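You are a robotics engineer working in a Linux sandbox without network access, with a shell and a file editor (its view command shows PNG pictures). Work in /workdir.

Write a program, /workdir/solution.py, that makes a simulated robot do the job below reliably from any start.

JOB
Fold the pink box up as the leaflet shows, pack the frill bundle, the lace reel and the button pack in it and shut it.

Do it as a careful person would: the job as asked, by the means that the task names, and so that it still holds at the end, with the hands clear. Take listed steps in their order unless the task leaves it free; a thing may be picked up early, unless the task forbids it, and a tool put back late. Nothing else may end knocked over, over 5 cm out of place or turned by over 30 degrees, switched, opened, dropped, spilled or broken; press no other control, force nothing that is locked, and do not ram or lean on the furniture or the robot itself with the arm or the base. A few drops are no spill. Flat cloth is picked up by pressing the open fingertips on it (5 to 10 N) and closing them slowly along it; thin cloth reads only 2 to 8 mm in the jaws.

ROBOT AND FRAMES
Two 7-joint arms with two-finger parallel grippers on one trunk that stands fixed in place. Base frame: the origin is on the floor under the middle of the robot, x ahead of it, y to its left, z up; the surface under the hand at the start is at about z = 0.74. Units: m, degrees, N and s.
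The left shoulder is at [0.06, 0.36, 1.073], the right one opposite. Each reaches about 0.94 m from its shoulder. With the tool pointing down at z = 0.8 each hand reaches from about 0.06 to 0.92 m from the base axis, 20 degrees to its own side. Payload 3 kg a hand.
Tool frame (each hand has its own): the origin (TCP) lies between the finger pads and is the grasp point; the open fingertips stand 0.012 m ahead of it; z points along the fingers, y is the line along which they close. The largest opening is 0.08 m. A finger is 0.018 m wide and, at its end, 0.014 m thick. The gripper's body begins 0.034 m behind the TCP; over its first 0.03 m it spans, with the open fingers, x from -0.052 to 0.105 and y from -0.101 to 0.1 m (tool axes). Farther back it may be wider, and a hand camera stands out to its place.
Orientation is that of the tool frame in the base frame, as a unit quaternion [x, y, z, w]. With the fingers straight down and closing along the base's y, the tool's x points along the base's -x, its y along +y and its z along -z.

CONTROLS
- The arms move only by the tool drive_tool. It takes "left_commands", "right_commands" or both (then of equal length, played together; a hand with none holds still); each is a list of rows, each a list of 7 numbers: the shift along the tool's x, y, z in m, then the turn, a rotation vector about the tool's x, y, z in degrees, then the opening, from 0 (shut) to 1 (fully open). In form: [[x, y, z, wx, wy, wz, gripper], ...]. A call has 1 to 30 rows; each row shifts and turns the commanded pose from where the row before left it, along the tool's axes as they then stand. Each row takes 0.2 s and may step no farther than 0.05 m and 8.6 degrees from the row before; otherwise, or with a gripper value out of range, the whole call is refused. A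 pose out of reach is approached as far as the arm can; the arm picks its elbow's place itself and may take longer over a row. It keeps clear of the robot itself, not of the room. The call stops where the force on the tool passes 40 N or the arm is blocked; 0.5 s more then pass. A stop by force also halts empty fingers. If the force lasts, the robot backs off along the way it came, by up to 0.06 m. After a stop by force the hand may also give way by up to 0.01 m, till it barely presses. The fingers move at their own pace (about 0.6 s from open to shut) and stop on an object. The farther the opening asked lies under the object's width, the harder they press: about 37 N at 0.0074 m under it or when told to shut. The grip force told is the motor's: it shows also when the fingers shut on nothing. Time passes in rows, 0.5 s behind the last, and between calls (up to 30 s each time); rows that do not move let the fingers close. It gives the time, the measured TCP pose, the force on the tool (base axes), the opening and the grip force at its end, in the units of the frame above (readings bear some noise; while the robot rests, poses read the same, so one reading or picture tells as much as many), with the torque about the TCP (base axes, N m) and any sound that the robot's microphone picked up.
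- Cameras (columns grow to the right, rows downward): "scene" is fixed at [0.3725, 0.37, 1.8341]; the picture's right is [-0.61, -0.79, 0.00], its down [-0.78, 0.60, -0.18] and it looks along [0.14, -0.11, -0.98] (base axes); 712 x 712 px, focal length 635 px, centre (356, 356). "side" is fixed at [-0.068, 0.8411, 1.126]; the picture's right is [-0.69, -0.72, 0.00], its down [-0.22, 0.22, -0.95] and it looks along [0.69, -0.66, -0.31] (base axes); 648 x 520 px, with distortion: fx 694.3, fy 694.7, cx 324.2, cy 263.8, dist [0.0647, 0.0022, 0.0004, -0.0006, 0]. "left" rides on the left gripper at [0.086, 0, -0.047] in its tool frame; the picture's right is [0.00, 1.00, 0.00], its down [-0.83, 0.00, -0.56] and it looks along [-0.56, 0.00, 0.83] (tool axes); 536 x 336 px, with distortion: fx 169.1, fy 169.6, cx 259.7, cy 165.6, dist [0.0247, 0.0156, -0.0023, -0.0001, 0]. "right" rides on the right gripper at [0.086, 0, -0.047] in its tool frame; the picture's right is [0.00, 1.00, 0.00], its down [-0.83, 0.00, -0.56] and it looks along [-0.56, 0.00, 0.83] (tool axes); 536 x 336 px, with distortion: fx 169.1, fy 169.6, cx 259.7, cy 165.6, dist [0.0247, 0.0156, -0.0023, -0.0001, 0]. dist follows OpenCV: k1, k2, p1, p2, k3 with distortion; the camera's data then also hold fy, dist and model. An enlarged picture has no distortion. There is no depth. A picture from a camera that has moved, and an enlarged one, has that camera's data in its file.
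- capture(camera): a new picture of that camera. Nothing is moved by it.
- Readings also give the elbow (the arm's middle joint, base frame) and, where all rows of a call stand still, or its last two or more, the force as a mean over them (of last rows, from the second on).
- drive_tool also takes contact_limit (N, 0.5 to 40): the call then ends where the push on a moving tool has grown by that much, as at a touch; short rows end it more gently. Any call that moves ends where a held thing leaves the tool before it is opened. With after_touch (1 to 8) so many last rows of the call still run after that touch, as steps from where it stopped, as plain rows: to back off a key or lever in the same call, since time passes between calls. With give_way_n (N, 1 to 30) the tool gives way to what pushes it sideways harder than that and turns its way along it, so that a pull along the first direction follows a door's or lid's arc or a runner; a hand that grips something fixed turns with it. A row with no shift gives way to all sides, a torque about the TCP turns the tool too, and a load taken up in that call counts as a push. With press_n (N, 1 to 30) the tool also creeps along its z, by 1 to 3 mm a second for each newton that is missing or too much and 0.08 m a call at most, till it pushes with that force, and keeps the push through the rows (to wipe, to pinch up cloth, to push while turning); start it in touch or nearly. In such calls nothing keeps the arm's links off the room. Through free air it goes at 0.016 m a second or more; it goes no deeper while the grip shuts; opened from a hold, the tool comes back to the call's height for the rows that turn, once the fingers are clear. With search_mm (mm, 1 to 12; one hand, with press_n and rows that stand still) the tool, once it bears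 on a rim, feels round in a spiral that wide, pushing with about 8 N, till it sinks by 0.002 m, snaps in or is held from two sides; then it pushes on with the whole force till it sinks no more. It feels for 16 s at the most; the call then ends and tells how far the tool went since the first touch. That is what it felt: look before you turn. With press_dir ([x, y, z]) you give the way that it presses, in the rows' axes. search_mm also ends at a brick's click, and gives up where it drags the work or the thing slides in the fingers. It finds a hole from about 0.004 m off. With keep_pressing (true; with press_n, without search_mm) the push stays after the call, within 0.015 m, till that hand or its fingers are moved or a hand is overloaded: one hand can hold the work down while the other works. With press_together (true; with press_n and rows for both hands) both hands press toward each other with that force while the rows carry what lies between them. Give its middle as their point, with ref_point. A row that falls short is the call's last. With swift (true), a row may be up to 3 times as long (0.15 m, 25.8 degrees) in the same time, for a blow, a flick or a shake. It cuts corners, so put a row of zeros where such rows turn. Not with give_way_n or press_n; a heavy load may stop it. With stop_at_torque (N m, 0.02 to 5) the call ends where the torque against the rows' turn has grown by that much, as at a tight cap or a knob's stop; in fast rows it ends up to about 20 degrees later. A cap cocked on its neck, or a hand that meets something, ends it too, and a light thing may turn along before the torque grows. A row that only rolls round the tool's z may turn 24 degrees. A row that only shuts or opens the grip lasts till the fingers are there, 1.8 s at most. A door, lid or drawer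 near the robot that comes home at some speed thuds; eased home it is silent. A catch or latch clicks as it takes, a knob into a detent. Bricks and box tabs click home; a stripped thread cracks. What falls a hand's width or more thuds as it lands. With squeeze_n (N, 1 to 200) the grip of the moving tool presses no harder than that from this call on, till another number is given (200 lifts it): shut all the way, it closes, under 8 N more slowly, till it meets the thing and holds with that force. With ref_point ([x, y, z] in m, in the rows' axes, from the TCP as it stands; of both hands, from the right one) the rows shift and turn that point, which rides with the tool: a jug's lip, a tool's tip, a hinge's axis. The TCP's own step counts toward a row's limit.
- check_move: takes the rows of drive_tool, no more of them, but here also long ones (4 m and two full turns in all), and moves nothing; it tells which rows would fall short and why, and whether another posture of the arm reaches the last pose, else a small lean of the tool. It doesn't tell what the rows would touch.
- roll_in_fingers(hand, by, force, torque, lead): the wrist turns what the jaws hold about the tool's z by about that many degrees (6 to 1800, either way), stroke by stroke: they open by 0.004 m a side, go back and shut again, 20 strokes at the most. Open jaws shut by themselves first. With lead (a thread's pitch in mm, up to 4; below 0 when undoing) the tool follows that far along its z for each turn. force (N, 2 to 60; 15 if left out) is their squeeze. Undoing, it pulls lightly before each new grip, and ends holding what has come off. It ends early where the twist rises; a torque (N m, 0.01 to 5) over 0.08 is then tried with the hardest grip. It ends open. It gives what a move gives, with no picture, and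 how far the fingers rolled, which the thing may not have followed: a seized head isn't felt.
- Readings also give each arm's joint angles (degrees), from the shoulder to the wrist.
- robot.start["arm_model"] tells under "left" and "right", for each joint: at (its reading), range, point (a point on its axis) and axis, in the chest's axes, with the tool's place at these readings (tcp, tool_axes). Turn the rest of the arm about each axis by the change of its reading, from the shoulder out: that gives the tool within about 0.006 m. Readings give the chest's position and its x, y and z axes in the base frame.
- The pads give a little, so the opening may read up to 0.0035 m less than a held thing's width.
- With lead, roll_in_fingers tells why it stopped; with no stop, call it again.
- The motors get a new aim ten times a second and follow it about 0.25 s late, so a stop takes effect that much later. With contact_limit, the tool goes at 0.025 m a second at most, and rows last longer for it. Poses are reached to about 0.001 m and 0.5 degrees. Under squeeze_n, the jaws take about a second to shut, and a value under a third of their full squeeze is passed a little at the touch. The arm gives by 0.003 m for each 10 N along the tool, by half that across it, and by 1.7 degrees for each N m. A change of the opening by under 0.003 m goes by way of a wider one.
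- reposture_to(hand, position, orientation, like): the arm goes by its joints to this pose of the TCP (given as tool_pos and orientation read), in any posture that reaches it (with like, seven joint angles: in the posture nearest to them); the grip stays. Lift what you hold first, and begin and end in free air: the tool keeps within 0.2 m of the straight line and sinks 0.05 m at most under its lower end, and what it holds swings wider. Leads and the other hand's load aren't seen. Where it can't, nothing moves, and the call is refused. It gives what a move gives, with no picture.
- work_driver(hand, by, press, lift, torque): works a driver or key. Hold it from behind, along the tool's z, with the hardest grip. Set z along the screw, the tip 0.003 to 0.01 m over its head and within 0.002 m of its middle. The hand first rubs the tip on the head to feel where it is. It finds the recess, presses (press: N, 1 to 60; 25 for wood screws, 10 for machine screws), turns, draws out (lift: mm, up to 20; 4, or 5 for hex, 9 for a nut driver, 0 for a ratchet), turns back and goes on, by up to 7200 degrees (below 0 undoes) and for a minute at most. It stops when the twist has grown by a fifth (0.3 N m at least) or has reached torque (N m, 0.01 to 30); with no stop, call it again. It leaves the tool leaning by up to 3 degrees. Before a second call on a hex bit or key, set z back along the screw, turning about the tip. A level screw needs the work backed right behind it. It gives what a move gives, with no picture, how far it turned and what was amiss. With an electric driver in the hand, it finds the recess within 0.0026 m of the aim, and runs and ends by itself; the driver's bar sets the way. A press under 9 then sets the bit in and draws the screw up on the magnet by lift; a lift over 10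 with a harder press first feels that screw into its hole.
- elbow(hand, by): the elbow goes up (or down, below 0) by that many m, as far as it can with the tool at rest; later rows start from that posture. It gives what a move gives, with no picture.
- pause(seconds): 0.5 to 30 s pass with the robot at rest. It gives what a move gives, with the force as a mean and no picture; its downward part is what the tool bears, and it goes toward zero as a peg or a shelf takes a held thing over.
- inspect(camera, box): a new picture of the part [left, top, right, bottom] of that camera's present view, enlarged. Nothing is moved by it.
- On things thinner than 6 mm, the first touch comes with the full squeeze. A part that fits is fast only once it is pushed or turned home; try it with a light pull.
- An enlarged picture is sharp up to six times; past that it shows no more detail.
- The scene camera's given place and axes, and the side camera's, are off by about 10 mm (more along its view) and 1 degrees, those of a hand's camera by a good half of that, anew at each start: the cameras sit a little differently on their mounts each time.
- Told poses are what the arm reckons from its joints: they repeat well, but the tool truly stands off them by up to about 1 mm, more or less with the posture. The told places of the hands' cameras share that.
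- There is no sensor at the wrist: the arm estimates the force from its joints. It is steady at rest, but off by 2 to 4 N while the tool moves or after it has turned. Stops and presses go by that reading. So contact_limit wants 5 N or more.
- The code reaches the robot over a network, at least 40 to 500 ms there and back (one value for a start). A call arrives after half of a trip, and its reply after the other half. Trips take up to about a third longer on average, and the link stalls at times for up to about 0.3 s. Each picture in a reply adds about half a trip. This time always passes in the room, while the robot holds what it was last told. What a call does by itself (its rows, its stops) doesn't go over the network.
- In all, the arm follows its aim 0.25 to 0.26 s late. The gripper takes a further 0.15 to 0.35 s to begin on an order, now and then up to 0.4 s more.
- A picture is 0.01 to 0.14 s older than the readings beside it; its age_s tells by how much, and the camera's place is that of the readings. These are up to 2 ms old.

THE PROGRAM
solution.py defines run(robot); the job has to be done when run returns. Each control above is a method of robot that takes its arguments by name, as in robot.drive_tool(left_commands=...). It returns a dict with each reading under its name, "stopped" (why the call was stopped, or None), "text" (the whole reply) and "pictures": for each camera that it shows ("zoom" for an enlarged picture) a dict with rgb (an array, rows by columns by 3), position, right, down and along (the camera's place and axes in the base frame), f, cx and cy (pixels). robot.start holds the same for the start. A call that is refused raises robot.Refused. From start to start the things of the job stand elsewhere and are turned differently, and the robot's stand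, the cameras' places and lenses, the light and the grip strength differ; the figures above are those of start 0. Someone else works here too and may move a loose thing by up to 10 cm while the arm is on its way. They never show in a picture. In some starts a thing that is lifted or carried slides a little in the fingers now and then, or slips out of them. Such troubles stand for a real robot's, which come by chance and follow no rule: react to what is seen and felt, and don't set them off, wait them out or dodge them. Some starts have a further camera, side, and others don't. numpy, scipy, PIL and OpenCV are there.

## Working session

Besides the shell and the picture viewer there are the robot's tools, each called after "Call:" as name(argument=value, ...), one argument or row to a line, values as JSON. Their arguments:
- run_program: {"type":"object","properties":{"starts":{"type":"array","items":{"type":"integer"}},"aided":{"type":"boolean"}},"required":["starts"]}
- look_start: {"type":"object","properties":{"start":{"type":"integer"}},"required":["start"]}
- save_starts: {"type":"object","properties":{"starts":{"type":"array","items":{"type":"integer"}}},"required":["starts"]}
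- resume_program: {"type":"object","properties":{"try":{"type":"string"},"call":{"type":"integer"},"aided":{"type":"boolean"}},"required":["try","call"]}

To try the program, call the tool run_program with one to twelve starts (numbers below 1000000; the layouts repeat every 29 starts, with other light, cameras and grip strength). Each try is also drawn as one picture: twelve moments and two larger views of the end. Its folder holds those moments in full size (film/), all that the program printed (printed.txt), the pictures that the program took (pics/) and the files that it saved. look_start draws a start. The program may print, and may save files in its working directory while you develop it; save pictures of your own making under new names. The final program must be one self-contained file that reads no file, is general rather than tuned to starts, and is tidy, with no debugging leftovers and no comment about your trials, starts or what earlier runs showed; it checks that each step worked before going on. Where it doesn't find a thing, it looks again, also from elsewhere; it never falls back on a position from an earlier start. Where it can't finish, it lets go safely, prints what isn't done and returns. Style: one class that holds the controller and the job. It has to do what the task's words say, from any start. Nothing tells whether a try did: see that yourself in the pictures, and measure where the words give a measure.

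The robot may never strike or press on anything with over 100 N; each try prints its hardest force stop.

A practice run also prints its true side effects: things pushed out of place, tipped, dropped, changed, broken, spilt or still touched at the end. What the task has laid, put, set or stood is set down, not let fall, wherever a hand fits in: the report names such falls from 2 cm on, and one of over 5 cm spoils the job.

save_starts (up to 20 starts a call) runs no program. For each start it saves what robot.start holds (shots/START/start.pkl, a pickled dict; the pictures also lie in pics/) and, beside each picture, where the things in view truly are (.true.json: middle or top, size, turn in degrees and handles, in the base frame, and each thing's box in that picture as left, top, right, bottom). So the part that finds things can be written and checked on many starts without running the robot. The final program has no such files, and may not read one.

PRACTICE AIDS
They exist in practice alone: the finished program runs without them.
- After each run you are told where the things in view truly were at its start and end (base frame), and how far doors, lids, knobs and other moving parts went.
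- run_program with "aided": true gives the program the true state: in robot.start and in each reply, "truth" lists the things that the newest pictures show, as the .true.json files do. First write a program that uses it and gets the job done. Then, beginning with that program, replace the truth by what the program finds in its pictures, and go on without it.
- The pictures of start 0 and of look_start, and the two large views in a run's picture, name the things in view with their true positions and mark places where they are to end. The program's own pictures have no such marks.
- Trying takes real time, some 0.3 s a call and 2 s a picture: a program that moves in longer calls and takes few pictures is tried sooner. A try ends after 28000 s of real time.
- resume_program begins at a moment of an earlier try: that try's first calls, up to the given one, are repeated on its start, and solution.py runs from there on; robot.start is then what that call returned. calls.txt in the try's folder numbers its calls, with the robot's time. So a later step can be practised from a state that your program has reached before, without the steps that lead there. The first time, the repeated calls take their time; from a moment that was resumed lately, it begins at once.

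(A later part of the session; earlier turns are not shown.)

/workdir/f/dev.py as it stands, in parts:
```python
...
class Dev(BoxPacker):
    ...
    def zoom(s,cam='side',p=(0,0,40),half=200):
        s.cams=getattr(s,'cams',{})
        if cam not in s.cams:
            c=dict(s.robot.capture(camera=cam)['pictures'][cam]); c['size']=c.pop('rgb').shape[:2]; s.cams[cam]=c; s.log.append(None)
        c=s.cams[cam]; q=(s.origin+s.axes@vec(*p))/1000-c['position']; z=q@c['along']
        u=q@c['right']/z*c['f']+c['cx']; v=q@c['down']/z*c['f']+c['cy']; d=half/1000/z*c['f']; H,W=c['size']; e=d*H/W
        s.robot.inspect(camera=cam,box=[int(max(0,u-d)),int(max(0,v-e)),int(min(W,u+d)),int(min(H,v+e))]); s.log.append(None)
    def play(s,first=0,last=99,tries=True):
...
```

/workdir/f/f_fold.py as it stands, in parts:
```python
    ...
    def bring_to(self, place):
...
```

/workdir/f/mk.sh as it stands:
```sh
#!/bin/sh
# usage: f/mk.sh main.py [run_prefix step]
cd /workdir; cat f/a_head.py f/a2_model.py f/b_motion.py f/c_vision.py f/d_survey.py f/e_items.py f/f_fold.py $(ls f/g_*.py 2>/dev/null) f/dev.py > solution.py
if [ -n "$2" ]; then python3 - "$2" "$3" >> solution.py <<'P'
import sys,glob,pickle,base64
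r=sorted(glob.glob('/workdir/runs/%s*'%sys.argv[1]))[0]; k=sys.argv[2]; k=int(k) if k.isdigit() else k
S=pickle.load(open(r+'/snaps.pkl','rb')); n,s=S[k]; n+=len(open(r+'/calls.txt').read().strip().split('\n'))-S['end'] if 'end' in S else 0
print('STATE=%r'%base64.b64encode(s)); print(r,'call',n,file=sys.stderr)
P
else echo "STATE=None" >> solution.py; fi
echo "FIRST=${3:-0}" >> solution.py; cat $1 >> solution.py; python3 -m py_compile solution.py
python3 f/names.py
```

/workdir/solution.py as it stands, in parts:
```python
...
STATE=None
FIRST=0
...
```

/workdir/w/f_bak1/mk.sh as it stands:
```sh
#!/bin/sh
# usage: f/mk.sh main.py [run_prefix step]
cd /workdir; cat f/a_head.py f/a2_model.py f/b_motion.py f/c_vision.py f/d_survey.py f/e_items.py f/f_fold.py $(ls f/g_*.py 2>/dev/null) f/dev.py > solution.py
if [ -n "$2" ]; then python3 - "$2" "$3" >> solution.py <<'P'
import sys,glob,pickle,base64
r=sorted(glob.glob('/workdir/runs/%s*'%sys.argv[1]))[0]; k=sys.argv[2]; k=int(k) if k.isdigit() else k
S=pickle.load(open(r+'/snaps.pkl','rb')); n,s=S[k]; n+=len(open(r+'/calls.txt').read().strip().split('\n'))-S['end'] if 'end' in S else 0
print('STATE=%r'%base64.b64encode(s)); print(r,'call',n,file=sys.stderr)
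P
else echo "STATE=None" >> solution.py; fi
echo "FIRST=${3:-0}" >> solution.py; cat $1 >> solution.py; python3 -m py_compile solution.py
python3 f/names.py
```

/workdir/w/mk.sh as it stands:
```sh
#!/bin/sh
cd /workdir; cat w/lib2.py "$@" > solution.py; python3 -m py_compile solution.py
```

Call:
run_program(
  starts=[46,49,38,44,47,42],
  aided=true,
)

```text
start 46: the program ran to its end; ended at 825 s after 387 calls; force stops 1, the hardest at 40 N; side effects: none; picture: runs/093_start46/film.png
truly, at the start (base frame, m): pink box middle [0.494, 0.089, 0.741], turned -175.0 degrees; frill bundle middle [0.465, 0.439, 0.75], turned -7.0 degrees; pink box inside top [0.494, 0.087, 0.743], turned -175.0 degrees; lace reel middle [0.533, -0.47, 0.75], turned 80.0 degrees; button pack middle [0.352, -0.351, 0.75], turned 75.0 degrees; pink box front wall middle [0.484, 0.196, 0.741], turned to -0.0 degrees (shut 90.0, open 0.0); pink box wall top middle [0.481, 0.226, 0.741], turned to -0.0 degrees (shut 90.0, open 0.0); pink box inner wall middle [0.478, 0.255, 0.741], turned to -0.0 degrees (shut 90.0, open 0.0); pink box left front ear middle [0.611, 0.208, 0.741], turned to -0.0 degrees (shut 90.0, open 0.0); pink box right front ear middle [0.356, 0.184, 0.741], turned to -0.0 degrees (shut 90.0, open 0.0); pink box left side middle [0.622, 0.101, 0.741], turned to 0.0 degrees (shut 90.0, open 0.0); pink box right side middle [0.366, 0.077, 0.741], turned to 0.0 degrees (shut 90.0, open 0.0); pink box back wall middle [0.504, -0.019, 0.741], turned to -0.0 degrees (shut 90.0, open 0.0); pink box lid flap middle [0.523, -0.22, 0.741], turned to 0.0 degrees (shut 90.0, open 0.0); pink box left back ear middle [0.632, -0.006, 0.741], turned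 to 0.0 degrees (shut 90.0, open 0.0); pink box right back ear middle [0.377, -0.03, 0.741], turned to 0.0 degrees (shut 90.0, open 0.0)
truly, at the end (base frame, m): pink box middle [0.477, 0.214, 0.742], turned -180.0 degrees; frill bundle middle [0.465, 0.439, 0.75], turned -7.0 degrees; pink box inside top [0.477, 0.212, 0.743], turned -180.0 degrees; lace reel middle [0.533, -0.47, 0.75], turned 80.0 degrees; button pack middle [0.43, -0.376, 0.75], turned 0.0 degrees; pink box lid flap middle [0.477, -0.079, 0.786], turned to 61.9 degrees (shut 90.0, open 0.0); pink box wall top middle [0.476, 0.292, 0.795], turned to 81.3 degrees (shut 90.0, open 0.0); pink box front wall middle [0.476, 0.296, 0.768], turned to 89.5 degrees (shut 90.0, open 0.0); pink box inner wall middle [0.476, 0.288, 0.769], turned to 97.9 degrees (shut 90.0, open 0.0); pink box right front ear middle [0.404, 0.292, 0.769], turned to 89.6 degrees (shut 90.0, open 0.0); pink box left front ear middle [0.549, 0.292, 0.768], turned to 89.6 degrees (shut 90.0, open 0.0); pink box left lid wing middle [0.574, 0.003, 0.774], turned to 88.5 degrees (shut 90.0, open 0.0); pink box right lid wing middle [0.379, 0.003, 0.774], turned to 86.8 degrees (shut 90.0, open 0.0); pink box lid middle [0.477, 0.003, 0.753], turned to 9.2 degrees (shut 90.0, open 0.0); pink scarf middle [0.695, 0.458, 0.758], its own corners [[0.734, 0.433, 0.741], [0.795, 0.54, 0.741], [0.6, 0.551, 0.741], [0.566, 0.391, 0.741]], 37% lying open; pink box left side middle [0.578, 0.214, 0.768], turned to 89.3 degrees (shut 90.0, open 0.0)
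truly, parts that move: pink box front wall turns from 90 (shut) to 0 (open) degrees: -0 at the start, -0 to 90.5 on the way, 89.5 at the end; pink box wall top turns from 90 (shut) to 0 (open) degrees: -0 at the start, -0 to 98 on the way, 81.3 at the end; pink box inner wall turns from 90 (shut) to 0 (open) degrees: -0 at the start, -0 to 107.4 on the way, 97.9 at the end; pink box left front ear turns from 90 (shut) to 0 (open) degrees: -0 at the start, -22.9 to 144.7 on the way, 89.6 at the end; pink box right front ear turns from 90 (shut) to 0 (open) degrees: -0 at the start, -20.8 to 144.6 on the way, 89.6 at the end; pink box left side turns from 90 (shut) to 0 (open) degrees: 0 at the start, 0 to 144.5 on the way, 89.3 at the end; pink box right side turns from 90 (shut) to 0 (open) degrees: 0 at the start, -0.1 to 145.4 on the way, 88.8 at the end; pink box back wall turns from 90 (shut) to 0 (open) degrees: -0 at the start, -9.5 to 12.6 on the way, -0.4 at the end
0; 1; 2; 3 59 3; 52 58 4; 5; 6; 7; 8; 9; 10; clicks 2 11;   look 0.91 e[ 2.  -0.8 -0.3] bw=2/-2 lid=10/14 fl=73/62 
12; 3 59 13; 53 59 14; 15; 16;   look 0.93 e[ 1.9 -2.5 -0. ] bw=-1/-0 lid=14/12 fl=81/62 
Trying again, as the back wall did not stay up.
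  look 0.91 e[ 1.5 -1.1  0.2] wt=72/81 lid=25/12 fl=82/62 
  STOP 344: F(-102,-48,38) F(1,-5,-2) g2.5 L(-8,300,7) F(3,-12,15) g2.9 fw=90 wt=81 iw=98 lid=6 fl=75 sF=90 wF=89 eFf=90 eFb=80 sN=89 wN=87 eNf=90 eNb=81 |0,-3 y-1 t0
    []
Trying again, as stopped in row 3 (right hand): the force on the tool passed its limit at 40 N (the readings are from after the stop); the commanded pose is now the measured one.
  look 0.92 e[ 2.4 -1.5  0.3] wt=44/81 lid=19/9 fl=89/62 
  look 0.96 e[ 1.9 -0.6  0. ] wt=42/81 bw=-2/-0 lid=13/10 fl=76/62 
Trying again, as the back wall did not stay up.
  look 0.93 e[ 2.3 -0.8  0. ] wt=42/81 lid=19/10 fl=85/62 
  look 0.96 e[ 1.  -2.3  0. ] wt=42/81 bw=-0/-0 lid=10/9 fl=82/62 
FAILED the back wall did not stay up
t 824.8 calls 387 bench [np.float64(470.0), np.float64(470.0), np.float64(470.0)] lid=9 fl=62 |1,-2 y-0 t0

start 49: the program ran to its end; ended at 459 s after 252 calls; force stops 0; side effects: none; picture: runs/093_start49/film.png
truly, at the start (base frame, m): pink box middle [0.426, 0.131, 0.741], turned -160.0 degrees; frill bundle middle [0.494, 0.364, 0.75], turned 103.0 degrees; pink box inside top [0.427, 0.129, 0.743], turned -160.0 degrees; lace reel middle [0.596, -0.277, 0.75], turned -36.0 degrees; button pack middle [0.466, -0.29, 0.75], turned 88.0 degrees; pink box left front ear middle [0.509, 0.276, 0.741], turned to -0.0 degrees (shut 90.0, open 0.0); pink box left side middle [0.546, 0.175, 0.741], turned to 0.0 degrees (shut 90.0, open 0.0); box leaflet middle [0.744, 0.097, 0.873], turned -86.0 degrees; pink box lid flap middle [0.533, -0.16, 0.741], turned to 0.0 degrees (shut 90.0, open 0.0); pink box front wall middle [0.389, 0.232, 0.741], turned to -0.0 degrees (shut 90.0, open 0.0); pink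 box wall top middle [0.378, 0.26, 0.741], turned to -0.0 degrees (shut 90.0, open 0.0); pink box left back ear middle [0.583, 0.074, 0.741], turned to 0.0 degrees (shut 90.0, open 0.0); pink box inner wall middle [0.368, 0.288, 0.741], turned to -0.0 degrees (shut 90.0, open 0.0); pink box lid middle [0.499, -0.068, 0.741], turned to 0.0 degrees (shut 90.0, open 0.0); pink box right lid wing middle [0.39, -0.111, 0.741], turned to 0.0 degrees (shut 90.0, open 0.0); pink scarf middle [0.695, 0.508, 0.758], its own corners [[0.734, 0.484, 0.741], [0.795, 0.59, 0.741], [0.6, 0.602, 0.741], [0.565, 0.441, 0.741]], 37% lying open
truly, at the end (base frame, m): pink box middle [0.436, 0.003, 0.742], turned -176.0 degrees; frill bundle middle [0.44, 0.465, 0.75], turned 89.0 degrees; pink box inside top [0.436, 0.001, 0.743], turned -176.0 degrees; lace reel middle [0.45, -0.4, 0.75], turned -156.0 degrees; button pack middle [0.41, -0.49, 0.75], turned 0.0 degrees; pink box right back ear middle [0.367, -0.086, 0.771], turned to 81.4 degrees (shut 90.0, open 0.0); pink box back wall middle [0.444, -0.105, 0.742], turned to 0.0 degrees (shut 90.0, open 0.0); pink box inner wall middle [0.423, 0.17, 0.742], turned to 1.0 degrees (shut 90.0, open 0.0); pink box right front ear middle [0.351, 0.088, 0.77], turned to 61.7 degrees (shut 90.0, open 0.0); pink box right side middle [0.332, -0.006, 0.768], turned to 84.4 degrees (shut 90.0, open 0.0); pink box wall top middle [0.425, 0.14, 0.742], turned to 0.9 degrees (shut 90.0, open 0.0); pink box right lid wing middle [0.335, -0.221, 0.742], turned to 0.0 degrees (shut 90.0, open 0.0); pink box front wall middle [0.427, 0.11, 0.742], turned to -0.0 degrees (shut 90.0, open 0.0); pink box lid middle [0.452, -0.208, 0.742], turned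 to -0.0 degrees (shut 90.0, open 0.0); pink box left front ear middle [0.504, 0.089, 0.77], turned to 83.6 degrees (shut 90.0, open 0.0); pink box left back ear middle [0.516, -0.074, 0.77], turned to 81.0 degrees (shut 90.0, open 0.0)
truly, parts that move: pink box left front ear turns from 90 (shut) to 0 (open) degrees: -0 at the start, -27.9 to 146.1 on the way, 83.6 at the end; pink box left side turns from 90 (shut) to 0 (open) degrees: 0 at the start, -0.1 to 146.8 on the way, 85.9 at the end; pink box lid flap turns from 90 (shut) to 0 (open) degrees: 0 at the start, -0.1 to 0.3 on the way, 0.3 at the end; pink box front wall turns from 90 (shut) to 0 (open) degrees: -0 at the start, -0 to 2.1 on the way, -0 at the end; pink box wall top turns from 90 (shut) to 0 (open) degrees: -0 at the start, -0 to 1.9 on the way, 0.9 at the end; pink box left back ear turns from 90 (shut) to 0 (open) degrees: 0 at the start, -27.9 to 140.6 on the way, 81 at the end; pink box inner wall turns from 90 (shut) to 0 (open) degrees: -0 at the start, -0 to 1.7 on the way, 1 at the end; pink box lid turns from 90 (shut) to 0 (open) degrees: 0 at the start, -0.1 to 1.9 on the way, -0 at the end
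0;   frill z368 0.69 e[-5.   0.6 -0.4]
1;   frill z367 0.61 e[-6.8  0.4 -3.8]
  frill z368 0.61 e[-5.2  2.1 -2. ]
  frill z368 0.63 e[-5.3  0.6 -2.6]
2; 60 65 3; 52 57 4; 5; 6; 7; 8; 9;   STOP 206: F(63,-92,34) F(0,-1,-1) g0.0 L(102,56,37) F(-5,-7,-3) g2.7 sF=86 eFf=84 eFb=81 sN=90 eNf=87 eNb=82 |0,-1 y-0 t0
    []
Trying again, as stopped in row 13 (left hand): the arm was blocked (arm near the other arm); the commanded pose is now the measured one.
  STOP 231: F(60,-83,34) F(-1,0,-0) g0.0 L(101,55,38) F(-4,-6,-2) g2.6 eNf=101 |0,-1 y0 t0
    []
Trying again, as stopped in row 14 (left hand): the arm was blocked (arm near the other arm); the commanded pose is now the measured one.
  STOP 245: F(60,-74,34) F(-1,-3,-2) g0.0 L(101,57,37) F(-5,-5,-4) g2.6 eNf=118 |-0,-0 y-0 t0
    []
Trying again, as stopped in row 15 (right hand): the arm was blocked; the commanded pose is now the measured one.
  STOP 247: F(60,-74,34) F(0,0,-2) g16.0 L(101,56,38) F(-5,-6,-4) g18.6 sN=86 eNf=92 |1,10 y2 t0
    []
While drawing the hands back: stopped in row 1 (left hand): the arm was blocked (forearm on the other arm); the commanded pose is now the measured one
  STOP 248: F(60,-74,34) F(-1,0,-2) g16.0 L(101,56,38) F(-4,-7,-3) g18.6  |1,11 y2 t0
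    []
While drawing the hands back: stopped in row 1 (left hand): the arm was blocked (forearm on the other arm); the commanded pose is now the measured one
  STOP 249: F(30,-132,165) F(0,0,-1) g80.0 L(71,119,150) F(-5,-7,-3) g79.8 eNf=62 |1,14 y3 t0
    ['right hand out of reach, approached as far as the arm can: row 5 (row 5: joint 6, 7 at its end (1 is at the shoulder); short by 0.007 m and 1.0 degree']
FAILED a pose is out of reach
   251 ['row 1 (row 1: joint 6, 7 at its end (1 is at the shoulder); short by 0.009 m and 1.0 degrees)']
   252 ['row 2 (row 2: joint 6, 7 at its end (1 is at the shoulder); short by 0.007 m and 1.0 degrees)']
t 458.7 calls 252 bench [np.float64(435.0), np.float64(435.0), np.float64(435.0)]  |1,14 y3 t0

start 38: the program ran to its end; ended at 1109 s after 542 calls; force stops 0; side effects: none; picture: runs/093_start38/film.png
truly, at the start (base frame, m): pink box middle [0.565, 0.156, 0.741], turned 149.0 degrees; frill bundle middle [0.526, 0.456, 0.75], turned -107.0 degrees; pink box inside top [0.564, 0.155, 0.743], turned 149.0 degrees; lace reel middle [0.509, -0.227, 0.75], turned 30.0 degrees; button pack middle [0.643, -0.34, 0.75], turned -81.0 degrees; pink box right side middle [0.456, 0.223, 0.741], turned to 0.0 degrees (shut 90.0, open 0.0); pink box right front ear middle [0.512, 0.315, 0.741], turned to -0.0 degrees (shut 90.0, open 0.0); pink box front wall middle [0.621, 0.249, 0.741], turned to -0.0 degrees (shut 90.0, open 0.0); pink box wall top middle [0.637, 0.274, 0.741], turned to -0.0 degrees (shut 90.0, open 0.0); pink box inner wall middle [0.652, 0.299, 0.741], turned to -0.0 degrees (shut 90.0, open 0.0); pink box right back ear middle [0.4, 0.131, 0.741], turned to 0.0 degrees (shut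 90.0, open 0.0); pink box back wall middle [0.509, 0.064, 0.741], turned to -0.0 degrees (shut 90.0, open 0.0); pink box left lid wing middle [0.554, -0.088, 0.741], turned to 0.0 degrees (shut 90.0, open 0.0); pink box left side middle [0.674, 0.09, 0.741], turned to 0.0 degrees (shut 90.0, open 0.0); pink box left back ear middle [0.618, -0.002, 0.741], turned to 0.0 degrees (shut 90.0, open 0.0); pink box left front ear middle [0.73, 0.181, 0.741], turned to -0.0 degrees (shut 90.0, open 0.0)
truly, at the end (base frame, m): pink box middle [0.52, 0.212, 0.741], turned 178.0 degrees; frill bundle middle [0.526, 0.456, 0.75], turned -107.0 degrees; pink box inside top [0.519, 0.21, 0.743], turned 178.0 degrees; lace reel middle [0.509, -0.38, 0.75], turned 29.0 degrees; button pack middle [0.605, -0.395, 0.75], turned -90.0 degrees; pink box wall top middle [0.522, 0.29, 0.795], turned to 80.7 degrees (shut 90.0, open 0.0); pink box lid flap middle [0.51, -0.082, 0.784], turned to 61.4 degrees (shut 90.0, open 0.0); pink box front wall middle [0.522, 0.293, 0.768], turned to 89.5 degrees (shut 90.0, open 0.0); pink box inner wall middle [0.522, 0.286, 0.77], turned to 98.4 degrees (shut 90.0, open 0.0); pink box right front ear middle [0.449, 0.292, 0.769], turned to 89.9 degrees (shut 90.0, open 0.0); pink box left front ear middle [0.595, 0.288, 0.768], turned to 89.6 degrees (shut 90.0, open 0.0); pink box left lid wing middle [0.61, -0.002, 0.773], turned to 89.0 degrees (shut 90.0, open 0.0); pink box right lid wing middle [0.414, 0.004, 0.773], turned to 86.3 degrees (shut 90.0, open 0.0); pink box lid middle [0.513, 0.001, 0.753], turned to 8.3 degrees (shut 90.0, open 0.0); pink box left side middle [0.621, 0.208, 0.768], turned to 89.3 degrees (shut 90.0, open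 0.0); pink box right side middle [0.417, 0.215, 0.768], turned to 88.7 degrees (shut 90.0, open 0.0)
truly, parts that move: pink box right side turns from 90 (shut) to 0 (open) degrees: 0 at the start, -3.1 to 146.3 on the way, 88.7 at the end; pink box right front ear turns from 90 (shut) to 0 (open) degrees: -0 at the start, -23.3 to 147.3 on the way, 89.9 at the end; pink box front wall turns from 90 (shut) to 0 (open) degrees: -0 at the start, -0 to 90.5 on the way, 89.5 at the end; pink box wall top turns from 90 (shut) to 0 (open) degrees: -0 at the start, -0 to 98 on the way, 80.7 at the end; pink box inner wall turns from 90 (shut) to 0 (open) degrees: -0 at the start, -0 to 108.6 on the way, 98.4 at the end; pink box right back ear turns from 90 (shut) to 0 (open) degrees: 0 at the start, -23.5 to 141.6 on the way, 81.5 at the end; pink box back wall turns from 90 (shut) to 0 (open) degrees: -0 at the start, -3.3 to 11.9 on the way, 0 at the end; pink box left lid wing turns from 90 (shut) to 0 (open) degrees: 0 at the start, -0.1 to 151.5 on the way, 89 at the end
0; 1;   butto none 0.28
2; Trying again, as the box did not follow the hands.
0 0 Trying again, as a side did not stay up.
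59 64 3; 57 60 4; 5; 6; 7; 8;   STOP 285: F(100,-55,37) F(1,-1,0) g2.7 L(98,123,35) F(2,-1,1) g0.0 sF=86 eFf=84 eFb=81 sN=90 eNf=-8 eNb=22 |-1,-3 y1 t0
    ['right hand out of reach, approached as far as the arm can: row 5 (row 5: the arm would meet the other arm; short by 0.011 m and 0.0 degrees)']
Trying again, as a pose is out of reach.
  look 0.99 e[ 1.1 -1.5  0. ] wt=-14/1 iw=21/1 
9; 10; clicks 2 11;    376 ['row 13 (row 13: the arm would meet the other arm; short by 0.01 m and 2.0 degrees)']
  look 0.92 e[ 0.5 -1.4  0.1] bw=5/4 lid=8/10 fl=73/61 
12; 57 64 13; 55 57 14; 15; 16;   look 0.96 e[ 0.9 -1.9 -0.1] bw=-14/0 lid=30/8 fl=71/62 
Trying again, as the back wall did not stay up.
  look 0.99 e[ 0.5 -2.9  0.1] fl=70/62 
Trying again, as the back wall did not stay up.
  look 1.00 e[ 0.3 -2.6 -0.2] wt=64/81 
Trying again, as the back wall did not stay up.
  look 0.99 e[ 1.4 -2.7 -0.1] wt=66/81 
  look 0.99 e[ 0.6 -3.2 -0.1] wt=66/81 bw=-1/0 lid=10/8 fl=55/61 BAD
FAILED the back wall did not stay up
t 1108.7 calls 542 bench [np.float64(515.0), np.float64(515.0), np.float64(515.0)] fw=90 wt=81 iw=98 lid=8 fl=61 sF=89 wF=89 eFf=90 wN=86 eNf=90 eNb=82 |1,-3 y0 t0

start 44: the program ran to its end; ended at 764 s after 384 calls; force stops 0; side effects: none; picture: runs/093_start44/film.png
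truly, at the start (base frame, m): pink box middle [0.461, -0.08, 0.741], turned 24.0 degrees; frill bundle middle [0.507, 0.34, 0.75], turned 96.0 degrees; pink box inside top [0.461, -0.078, 0.743], turned 24.0 degrees; lace reel middle [0.499, -0.544, 0.75], turned -15.0 degrees; button pack middle [0.4, -0.471, 0.75], turned -50.0 degrees; box leaflet middle [0.815, -0.066, 0.873], turned -103.0 degrees; pink box right side middle [0.579, -0.028, 0.741], turned to 0.0 degrees (shut 90.0, open 0.0); pink box right front ear middle [0.622, -0.126, 0.741], turned to -0.0 degrees (shut 90.0, open 0.0); pink box right back ear middle [0.535, 0.07, 0.741], turned to 0.0 degrees (shut 90.0, open 0.0); pink box inner wall middle [0.529, -0.233, 0.741], turned to -0.0 degrees (shut 90.0, open 0.0); pink box left front ear middle [0.388, -0.23, 0.741], turned to -0.0 degrees (shut 90.0, open 0.0); yellow t-shirt middle [0.672, -0.544, 0.748], its own corners (two of the hem, then the upper outer ends) [[0.738, -0.423, 0.742], [0.731, -0.425, 0.756], [0.809, -0.525, 0.749], [0.818, -0.535, 0.75]], the middle of its top edge [0.576, -0.447, 0.763], 32% lying open; pink box wall top middle [0.518, -0.206, 0.741], turned to -0.0 degrees (shut 90.0, open 0.0); pink box front wall middle [0.505, -0.179, 0.741], turned to -0.0 degrees (shut 90.0, open 0.0); pink box back wall middle [0.418, 0.019, 0.741], turned to -0.0 degrees (shut 90.0, open 0.0); pink box right lid wing middle [0.482, 0.164, 0.741], turned to 0.0 degrees (shut 90.0, open 0.0)
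truly, at the end (base frame, m): pink box middle [0.474, -0.197, 0.741], turned 1.0 degrees; frill bundle middle [0.449, 0.409, 0.75], turned 90.0 degrees; pink box inside top [0.474, -0.195, 0.743], turned 1.0 degrees; lace reel middle [0.499, -0.544, 0.75], turned -15.0 degrees; button pack middle [0.4, -0.471, 0.75], turned -50.0 degrees; pink box lid flap middle [0.471, 0.096, 0.788], turned to 61.1 degrees (shut 90.0, open 0.0); pink box wall top middle [0.475, -0.275, 0.795], turned to 80.7 degrees (shut 90.0, open 0.0); pink box front wall middle [0.475, -0.279, 0.768], turned to 89.5 degrees (shut 90.0, open 0.0); pink box inner wall middle [0.475, -0.271, 0.77], turned to 98.4 degrees (shut 90.0, open 0.0); pink box left front ear middle [0.402, -0.276, 0.769], turned to 89.6 degrees (shut 90.0, open 0.0); pink box right front ear middle [0.547, -0.274, 0.768], turned to 89.6 degrees (shut 90.0, open 0.0); pink box right lid wing middle [0.569, 0.014, 0.775], turned to 89.1 degrees (shut 90.0, open 0.0); pink box left lid wing middle [0.373, 0.012, 0.775], turned to 86.2 degrees (shut 90.0, open 0.0); pink box lid middle [0.472, 0.013, 0.754], turned to 9.6 degrees (shut 90.0, open 0.0); yellow t-shirt middle [0.672, -0.544, 0.748], its own corners (two of the hem, then the upper outer ends) [[0.738, -0.423, 0.742], [0.731, -0.425, 0.756], [0.809, -0.525, 0.749], [0.818, -0.535, 0.75]], the middle of its top edge [0.576, -0.447, 0.763], 32% lying open; pink box left side middle [0.372, -0.198, 0.768], turned to 88.7 degrees (shut 90.0, open 0.0)
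truly, parts that move: pink box right side turns from 90 (shut) to 0 (open) degrees: 0 at the start, 0 to 146.3 on the way, 89.6 at the end; pink box right front ear turns from 90 (shut) to 0 (open) degrees: -0 at the start, -27.9 to 145.3 on the way, 89.6 at the end; pink box right back ear turns from 90 (shut) to 0 (open) degrees: 0 at the start, -27.9 to 140.6 on the way, 80.9 at the end; pink box inner wall turns from 90 (shut) to 0 (open) degrees: -0 at the start, -0 to 109.9 on the way, 98.4 at the end; pink box left front ear turns from 90 (shut) to 0 (open) degrees: -0 at the start, -17.8 to 144.3 on the way, 89.6 at the end; pink box wall top turns from 90 (shut) to 0 (open) degrees: -0 at the start, -0 to 98.1 on the way, 80.7 at the end; pink box front wall turns from 90 (shut) to 0 (open) degrees: -0 at the start, -0 to 90.5 on the way, 89.5 at the end; pink box back wall turns from 90 (shut) to 0 (open) degrees: -0 at the start, -5.5 to 11.9 on the way, 0 at the end
0; 1;   frill z367 0.59 e[-9.7  0.9 -5.3]
2; 59 65 3; 8 58 4; 5; 6; 7;   look 0.97 e[-0.9  1.9  0.1] eFf=93/84 
8; 9;   look 0.98 e[-1.1  1.2  0.1] eNf=92/83 
10; clicks 2 11; 12; 58 67 13; 5 55 14; 15; 16; Trying again, as the back wall did not stay up.
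  look 0.99 e[-1.   0.1  0.2]  
  look 0.93 e[-0.7  0.1  0.1] bw=-6/0 lid=23/10 fl=60/61 
Trying again, as the back wall did not stay up.
  look 0.99 e[-0.8  1.3  0.1] fl=72/61 
  look 0.98 e[-1.4  0.3 -0.2] bw=-2/0 lid=11/10 fl=73/61 
Trying again, as the back wall did not stay up.
  look 0.99 e[-1.3  0.7  0.1] wt=90/81 
  look 0.98 e[-0.4  0.9  0.1] wt=90/81 bw=-1/0 lid=11/10 fl=70/61 
FAILED the back wall did not stay up
t 764.5 calls 384 bench [np.float64(480.0), np.float64(480.0), np.float64(480.0)] fw=90 wt=81 iw=98 lid=10 fl=61 sF=90 wF=89 eFf=90 eFb=81 sN=89 wN=86 eNf=90 eNb=82 |-0,-1 y0 t0

start 47: the program ran to its end; ended at 899 s after 465 calls; force stops 0; side effects: none; picture: runs/093_start47/film.png
truly, at the start (base frame, m): pink box middle [0.415, 0.022, 0.741], turned -157.0 degrees; frill bundle middle [0.479, 0.272, 0.75], turned 77.0 degrees; pink box inside top [0.416, 0.021, 0.743], turned -157.0 degrees; lace reel middle [0.3, -0.32, 0.75], turned -24.0 degrees; button pack middle [0.475, -0.49, 0.75], turned 67.0 degrees; pink box left side middle [0.533, 0.073, 0.741], turned to 0.0 degrees (shut 90.0, open 0.0); pink box left front ear middle [0.491, 0.172, 0.741], turned to -0.0 degrees (shut 90.0, open 0.0); pink box front wall middle [0.373, 0.122, 0.741], turned to -0.0 degrees (shut 90.0, open 0.0); pink box left back ear middle [0.575, -0.026, 0.741], turned to 0.0 degrees (shut 90.0, open 0.0); pink box lid flap middle [0.537, -0.262, 0.741], turned to 0.0 degrees (shut 90.0, open 0.0); pink box back wall middle [0.458, -0.077, 0.741], turned to -0.0 degrees (shut 90.0, open 0.0); pink box wall top middle [0.361, 0.149, 0.741], turned to -0.0 degrees (shut 90.0, open 0.0); yellow t-shirt middle [0.672, -0.544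, 0.748], its own corners (two of the hem, then the upper outer ends) [[0.738, -0.423, 0.742], [0.731, -0.424, 0.756], [0.809, -0.524, 0.749], [0.819, -0.535, 0.75]], the middle of its top edge [0.576, -0.446, 0.763], 32% lying open; pink box inner wall middle [0.349, 0.176, 0.741], turned to -0.0 degrees (shut 90.0, open 0.0); pink box right side middle [0.297, -0.028, 0.741], turned to 0.0 degrees (shut 90.0, open 0.0); pink box right front ear middle [0.255, 0.071, 0.741], turned to -0.0 degrees (shut 90.0, open 0.0)
truly, at the end (base frame, m): pink box middle [0.48, 0.034, 0.741], turned 180.0 degrees; frill bundle middle [0.514, 0.057, 0.753], turned -177.0 degrees; pink box inside top [0.48, 0.033, 0.743], turned 180.0 degrees; lace reel middle [0.513, -0.01, 0.753], turned -115.0 degrees; button pack middle [0.428, 0.001, 0.753], turned -90.0 degrees; pink box wall top middle [0.481, 0.113, 0.795], turned to 83.1 degrees (shut 90.0, open 0.0); pink box front wall middle [0.481, 0.116, 0.768], turned to 89.5 degrees (shut 90.0, open 0.0); pink box inner wall middle [0.481, 0.109, 0.769], turned to 96.0 degrees (shut 90.0, open 0.0); pink box lid flap middle [0.481, 0.104, 0.771], turned to 86.8 degrees (shut 90.0, open 0.0); pink box left front ear middle [0.553, 0.112, 0.768], turned to 89.6 degrees (shut 90.0, open 0.0); pink box right front ear middle [0.408, 0.113, 0.768], turned to 89.6 degrees (shut 90.0, open 0.0); pink box lid middle [0.48, 0.027, 0.794], turned to 92.9 degrees (shut 90.0, open 0.0); pink box left lid wing middle [0.578, 0.03, 0.773], turned to 88.5 degrees (shut 90.0, open 0.0); pink box right lid wing middle [0.383, 0.03, 0.773], turned to 88.0 degrees (shut 90.0, open 0.0); pink box left side middle [0.582, 0.034, 0.768], turned to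 89.4 degrees (shut 90.0, open 0.0); pink box right side middle [0.379, 0.034, 0.768], turned to 89.4 degrees (shut 90.0, open 0.0)
truly, parts that move: pink box left side turns from 90 (shut) to 0 (open) degrees: 0 at the start, 0 to 144.7 on the way, 89.4 at the end; pink box left front ear turns from 90 (shut) to 0 (open) degrees: -0 at the start, -23.2 to 144.3 on the way, 89.6 at the end; pink box front wall turns from 90 (shut) to 0 (open) degrees: -0 at the start, -0 to 90.5 on the way, 89.5 at the end; pink box left back ear turns from 90 (shut) to 0 (open) degrees: 0 at the start, -23.1 to 141.3 on the way, 89.5 at the end; pink box lid flap turns from 90 (shut) to 0 (open) degrees: 0 at the start, 0 to 107 on the way, 86.8 at the end; pink box back wall turns from 90 (shut) to 0 (open) degrees: -0 at the start, -4 to 90.5 on the way, 87.6 at the end; pink box wall top turns from 90 (shut) to 0 (open) degrees: -0 at the start, -0 to 98.1 on the way, 83.1 at the end; pink box inner wall turns from 90 (shut) to 0 (open) degrees: -0 at the start, -0 to 109.6 on the way, 96 at the end
0; 1;   frill z368 0.88 e[-0.1  7.6  1.2]
2; 57 63 3; 54 59 4; 5; 6; 7; 8; 9; 10; clicks 2 11;   look 0.88 e[ 1.7 -1.1 -0.2] bw=5/3 lid=8/9 fl=71/62 
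12; 59 64 13; 52 58 14; 15; 16; Trying again, as the back wall did not stay up.
  look 0.93 e[ 1.6 -2.9 -0.5] wt=68/81 
  look 0.90 e[ 1.8 -3.9 -0.2] wt=67/81 bw=22/20 lid=13/15 fl=65/62 BAD
17;   look 0.98 e[ 4.7 -1.8 -0.3] wt=69/81 BAD
  frill z188 0.85 e[ 1.3  6.2 -0.4]
  look 1.00 e[ 3.7 -0.8 -0.6] wt=70/81 BAD
  look 0.99 e[ 3.4 -2.  -0.4] wt=70/81 BAD
18;   look 0.98 e[ 3.  -3.5 -0.5] wt=71/81 BAD
19;   butto z122 0.32 e[ -6.9 -13.5  -0.5]
  look 0.99 e[ 3.1 -3.8 -0.7]  BAD
20; t 899.2 calls 465 bench [np.float64(480.0), np.float64(480.0), np.float64(480.0)] fw=90 wt=83 iw=96 bw=88 lid=93 fl=87 sF=89 wF=88 eFf=90 eFb=90 sN=89 wN=88 eNf=90 eNb=90 |2,-1 y1 t0

start 42: the program ran to its end; ended at 949 s after 488 calls; force stops 1, the hardest at 40 N; side effects: none; picture: runs/093_start42/film.png
truly, at the start (base frame, m): pink box middle [0.474, 0.096, 0.741], turned 170.0 degrees; frill bundle middle [0.342, 0.371, 0.75], turned -108.0 degrees; pink box inside top [0.474, 0.095, 0.743], turned 170.0 degrees; lace reel middle [0.342, -0.343, 0.75], turned 171.0 degrees; button pack middle [0.434, -0.367, 0.75], turned 140.0 degrees; pink box lid flap middle [0.42, -0.209, 0.741], turned to 0.0 degrees (shut 90.0, open 0.0); pink box left lid wing middle [0.552, -0.136, 0.741], turned to 0.0 degrees (shut 90.0, open 0.0); pink box lid middle [0.437, -0.112, 0.741], turned to 0.0 degrees (shut 90.0, open 0.0); pink box left back ear middle [0.582, -0.032, 0.741], turned to 0.0 degrees (shut 90.0, open 0.0); pink box back wall middle [0.455, -0.01, 0.741], turned to -0.0 degrees (shut 90.0, open 0.0); pink box right lid wing middle [0.321, -0.094, 0.741], turned to 0.0 degrees (shut 90.0, open 0.0); pink box front wall middle [0.493, 0.203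, 0.741], turned to -0.0 degrees (shut 90.0, open 0.0); pink box left side middle [0.601, 0.074, 0.741], turned to 0.0 degrees (shut 90.0, open 0.0); pink box left front ear middle [0.619, 0.18, 0.741], turned to -0.0 degrees (shut 90.0, open 0.0); pink box wall top middle [0.498, 0.232, 0.741], turned to -0.0 degrees (shut 90.0, open 0.0); pink box inner wall middle [0.504, 0.261, 0.741], turned to -0.0 degrees (shut 90.0, open 0.0)
truly, at the end (base frame, m): pink box middle [0.464, 0.037, 0.741], turned -179.0 degrees; frill bundle middle [0.493, 0.058, 0.753], turned 0.0 degrees; pink box inside top [0.464, 0.035, 0.743], turned -179.0 degrees; lace reel middle [0.499, -0.005, 0.753], turned 81.0 degrees; button pack middle [0.413, 0.007, 0.753], turned 90.0 degrees; pink box wall top middle [0.464, 0.115, 0.795], turned to 80.5 degrees (shut 90.0, open 0.0); pink box front wall middle [0.464, 0.119, 0.768], turned to 89.5 degrees (shut 90.0, open 0.0); pink box inner wall middle [0.464, 0.111, 0.77], turned to 98.6 degrees (shut 90.0, open 0.0); pink box lid flap middle [0.464, 0.107, 0.771], turned to 86.8 degrees (shut 90.0, open 0.0); pink box left front ear middle [0.536, 0.116, 0.768], turned to 89.6 degrees (shut 90.0, open 0.0); pink box right front ear middle [0.391, 0.114, 0.768], turned to 89.6 degrees (shut 90.0, open 0.0); pink box lid middle [0.464, 0.03, 0.794], turned to 93.0 degrees (shut 90.0, open 0.0); pink box left lid wing middle [0.562, 0.034, 0.773], turned to 88.4 degrees (shut 90.0, open 0.0); pink box right lid wing middle [0.367, 0.032, 0.773], turned to 88.0 degrees (shut 90.0, open 0.0); pink box left side middle [0.566, 0.038, 0.768], turned to 89.5 degrees (shut 90.0, open 0.0); pink box right side middle [0.363, 0.036, 0.768],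 turned to 89.4 degrees (shut 90.0, open 0.0)
truly, parts that move: pink box lid flap turns from 90 (shut) to 0 (open) degrees: 0 at the start, 0 to 106.8 on the way, 86.8 at the end; pink box left lid wing turns from 90 (shut) to 0 (open) degrees: 0 at the start, -0.1 to 151.1 on the way, 88.4 at the end; pink box lid turns from 90 (shut) to 0 (open) degrees: 0 at the start, -0.7 to 93 on the way, 93 at the end; pink box left back ear turns from 90 (shut) to 0 (open) degrees: 0 at the start, -24.7 to 142.3 on the way, 89.5 at the end; pink box back wall turns from 90 (shut) to 0 (open) degrees: -0 at the start, -1.9 to 90.5 on the way, 87.6 at the end; pink box right lid wing turns from 90 (shut) to 0 (open) degrees: 0 at the start, -0.1 to 149 on the way, 88 at the end; pink box front wall turns from 90 (shut) to 0 (open) degrees: -0 at the start, -0 to 90.5 on the way, 89.5 at the end; pink box left side turns from 90 (shut) to 0 (open) degrees: 0 at the start, 0 to 145.2 on the way, 89.5 at the end
0; 1; 2; 58 64 3;   STOP 115: F(-73,-25,6) F(0,-1,-3) g44.0 L(156,1,12) F(0,2,-3) g44.0 sF=31 |-8,-1 y0 t0
    []
Trying again, as stopped in row 6 (left hand): the force on the tool passed its limit at 40 N (the readings are from after the stop); the commanded pose is now the measured one.
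56 61 4; 5; 6; 7; 8; 9; 10; clicks 2 11; 12; 57 66 13; 53 59 14; 15; 16; 17; 18; 19; 20; t 949.0 calls 488 bench [np.float64(465.0), np.float64(465.0), np.float64(465.0)] fw=90 wt=80 iw=99 bw=88 lid=93 fl=87 sF=90 wF=88 eFf=90 eFb=90 sN=89 wN=88 eNf=90 eNb=90 |2,-1 y-0 t0
```

```bash
cd /workdir; grep -h -A3 "11;" runs/090_start35/printed.txt runs/090_start37/printed.txt runs/089_start2/printed.txt | cut -c1-200; ls runs/093_start44/ runs/093_start44/film; cd f; cat > m2.py <<'P'
def run(robot):
    d=Dev(robot,STATE); d.bring_to('lid'); d.verbose=True
    w=d.wait
    def wait(t): w(t); d.zoom('side',(0,100,90),260) if 'side' in d.robot.start['pictures'] else d.zoom('scene',(0,100,90),260)
    d.wait=wait; d.robot.start['pictures']=d.robot.start.get('pictures',{}); d.robot.start['pictures']['side']=1
    d.play(FIRST,FIRST+1,tries=False)
P
./mk.sh f/m2.py 093_start44 11
```

```text
0; 1; 2; 19 64 3; 56 58 4; 5; 6; 7; 8; 9; 10; clicks 2 11;   look 0.94 e[ 1.  -1.3 -0.4] bw=5/3 lid=6/9 fl=71/62 
12; 59 65 13; 53 57 14; 15; 16;   look 0.99 e[ 0.7 -2.4 -0.1] bw=24/22 lid=13/16 fl=70/62 
Trying again, as the back wall did not stay up.
  look 0.98 e[ 0.2 -2.1  0. ] wt=65/81 fl=72/62 
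--
2; 59 64 3; 6 57 4; 5; 6; 7; 8; 9; 10; clicks 2 11;   look 0.93 e[ 0.8  0.4 -0.3] bw=6/5 lid=6/8 fl=71/61 
12; 58 64 13; 10 52 14; 15; 16; Trying again, as the back wall did not stay up.
  look 0.99 e[ 0.5 -0.7  0.1] bw=31/31 lid=10/10 fl=71/62 
17; 18; 19; 20; t 953.8 calls 496 bench [np.float64(465.0), np.float64(465.0), np.float64(465.0)] fw=90 wt=80 iw=100 bw=88 lid=93 fl=87 sF=89 wF=89 eFf=90 eFb=90 sN=89 wN=88 eNf=90 eNb=90 |1,1 y-0 t0
--
11; 12;   squeezed: F(-150,222,5) F(-17,0,-0) g44.0 L(63,249,5) F(3,3,26) g43.7 fw=90 wt=80 iw=99 bw=6 lid=3 fl=60 sF=90 wF=3 eFf=90 eFb=81 sN=89 eNf=90 eNb=82 |1,0 y0 t8
  stroke: F(-122,224,33) F(0,-1,-1) g44.0 L(63,249,5) F(2,3,25) g43.7 wF=10 |2,0 y0 t8
  squeezed: F(-149,224,6) F(-14,1,0) g44.0 L(63,249,5) F(2,2,26) g43.7 wF=13 |2,-1 y0 t8
  stroke: F(-123,224,36) F(-5,0,-0) g44.0 L(63,249,5) F(2,1,25) g43.7 wF=66 |2,-1 y0 t8
runs/093_start44/:
calls.txt
film
film.png
log.pkl
pics
printed.txt
snaps.pkl
solution.py

runs/093_start44/film:
00_0s.png
01_42s.png
02_69s.png
03_102s.png
04_132s.png
05_189s.png
06_240s.png
07_331s.png
08_411s.png
09_569s.png
10_668s.png
11_764s.png/workdir/runs/093_start44 call 201
```

View /workdir/runs/093_start44/film.png

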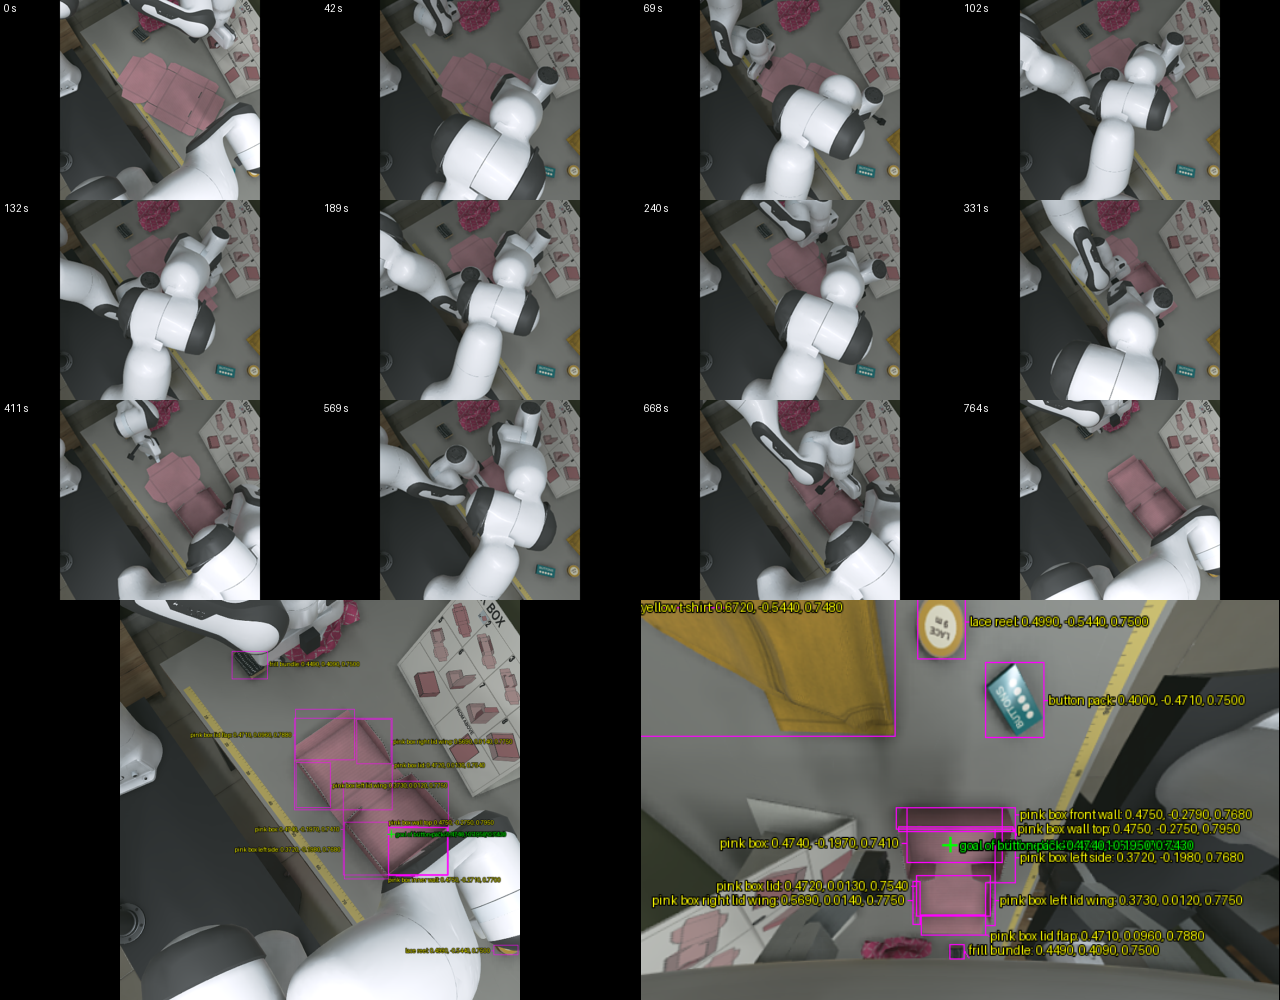

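Call:
resume_program(
  try="093_start44",
  call=201,
  aided=true,
)

```text
start 44: the program ran to its end; ended at 401 s after 10 calls; force stops 0; side effects: none; picture: runs/094_start44/film.png
truly, at the start (base frame, m): pink box middle [0.461, -0.08, 0.741], turned 24.0 degrees; frill bundle middle [0.507, 0.34, 0.75], turned 96.0 degrees; pink box inside top [0.461, -0.078, 0.743], turned 24.0 degrees; lace reel middle [0.499, -0.544, 0.75], turned -15.0 degrees; button pack middle [0.4, -0.471, 0.75], turned -50.0 degrees; box leaflet middle [0.815, -0.066, 0.873], turned -103.0 degrees; pink box right side middle [0.579, -0.028, 0.741], turned to 0.0 degrees (shut 90.0, open 0.0); pink box right front ear middle [0.622, -0.126, 0.741], turned to -0.0 degrees (shut 90.0, open 0.0); pink box right back ear middle [0.535, 0.07, 0.741], turned to 0.0 degrees (shut 90.0, open 0.0); pink box inner wall middle [0.529, -0.233, 0.741], turned to -0.0 degrees (shut 90.0, open 0.0); pink box left front ear middle [0.388, -0.23, 0.741], turned to -0.0 degrees (shut 90.0, open 0.0); yellow t-shirt middle [0.672, -0.544, 0.748], its own corners (two of the hem, then the upper outer ends) [[0.738, -0.423, 0.742], [0.731, -0.425, 0.756], [0.809, -0.525, 0.749], [0.818, -0.535, 0.75]], the middle of its top edge [0.576, -0.447, 0.763], 32% lying open; pink box wall top middle [0.518, -0.206, 0.741], turned to -0.0 degrees (shut 90.0, open 0.0); pink box front wall middle [0.505, -0.179, 0.741], turned to -0.0 degrees (shut 90.0, open 0.0); pink box back wall middle [0.418, 0.019, 0.741], turned to -0.0 degrees (shut 90.0, open 0.0); pink box right lid wing middle [0.482, 0.164, 0.741], turned to 0.0 degrees (shut 90.0, open 0.0)
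truly, at the end (base frame, m): pink box middle [0.479, -0.201, 0.742], turned 0.0 degrees; frill bundle middle [0.449, 0.409, 0.75], turned 90.0 degrees; pink box inside top [0.479, -0.199, 0.743], turned 0.0 degrees; lace reel middle [0.499, -0.544, 0.75], turned -15.0 degrees; button pack middle [0.4, -0.471, 0.75], turned -50.0 degrees; pink box wall top middle [0.479, -0.279, 0.795], turned to 80.5 degrees (shut 90.0, open 0.0); pink box front wall middle [0.479, -0.283, 0.768], turned to 89.5 degrees (shut 90.0, open 0.0); pink box inner wall middle [0.479, -0.275, 0.77], turned to 98.6 degrees (shut 90.0, open 0.0); pink box lid flap middle [0.48, 0.109, 0.742], turned to 0.1 degrees (shut 90.0, open 0.0); pink box lid middle [0.48, 0.011, 0.741], turned to 0.0 degrees (shut 90.0, open 0.0); pink box right front ear middle [0.552, -0.279, 0.768], turned to 89.6 degrees (shut 90.0, open 0.0); pink box left front ear middle [0.407, -0.279, 0.768], turned to 89.6 degrees (shut 90.0, open 0.0); pink box left lid wing middle [0.363, 0.014, 0.742], turned to 0.4 degrees (shut 90.0, open 0.0); pink box right lid wing middle [0.598, 0.013, 0.742], turned to 0.4 degrees (shut 90.0, open 0.0); pink box back wall middle [0.48, -0.092, 0.742], turned to -0.0 degrees (shut 90.0, open 0.0); pink box right back ear middle [0.553, -0.118, 0.768], turned to 80.5 degrees (shut 90.0, open 0.0)
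truly, parts that move: pink box right side turns from 90 (shut) to 0 (open) degrees: 0 at the start, 0 to 146.3 on the way, 89.2 at the end; pink box right front ear turns from 90 (shut) to 0 (open) degrees: -0 at the start, -27.9 to 145.3 on the way, 89.6 at the end; pink box right back ear turns from 90 (shut) to 0 (open) degrees: 0 at the start, -27.9 to 140.6 on the way, 80.5 at the end; pink box inner wall turns from 90 (shut) to 0 (open) degrees: -0 at the start, -0 to 109.9 on the way, 98.6 at the end; pink box left front ear turns from 90 (shut) to 0 (open) degrees: -0 at the start, -17.8 to 144.3 on the way, 89.6 at the end; pink box wall top turns from 90 (shut) to 0 (open) degrees: -0 at the start, -0 to 98.1 on the way, 80.5 at the end; pink box front wall turns from 90 (shut) to 0 (open) degrees: -0 at the start, -0 to 90.5 on the way, 89.5 at the end; pink box back wall turns from 90 (shut) to 0 (open) degrees: -0 at the start, -0.3 to 11.9 on the way, -0 at the end
Traceback (most recent call last):
  File "solution.py", line 1389, in play
    s.snap(k); s.tag=f.__name__; print(k,end='; ')
    ~~~~~~^^^
  File "solution.py", line 1320, in snap
    s.snaps[k]=(s.robot.n,pickle.dumps({a:v for a,v in s.__dict__.items() if a not in('robot','reading','log','snaps','notes','verbose','guided','tag','shown','cams','joints')}))
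                          ~~~~~~~~~~~~^^^^^^^^^^^^^^^^^^^^^^^^^^^^^^^^^^^^^^^^^^^^^^^^^^^^^^^^^^^^^^^^^^^^^^^^^^^^^^^^^^^^^^^^^^^^^^^^^^^^^^^^^^^^^^^^^^^^^^^^^^^^^^^^^^^^^^^^^^^
AttributeError: Can't get local object 'run.<locals>.wait'
t 400.8 calls 10 bench [np.float64(480.0), np.float64(480.0), np.float64(480.0)] fw=90 wt=80 iw=99 sF=89 eFf=90 eFb=80 sN=90 eNf=90 eNb=82 |-0,-2 y-0 t0
```

```bash
cd /workdir/f; cat > m2.py <<'P'
class D(Dev):
    def wait(s,t): super().wait(t); s.zoom('side',(0,100,90),260)
def run(robot):
    d=D(robot,STATE); d.bring_to('lid'); d.verbose=True
    d.play(FIRST,FIRST+1,tries=False)
P
./mk.sh f/m2.py 093_start44 11
```

```text
/workdir/runs/093_start44 call 201
```

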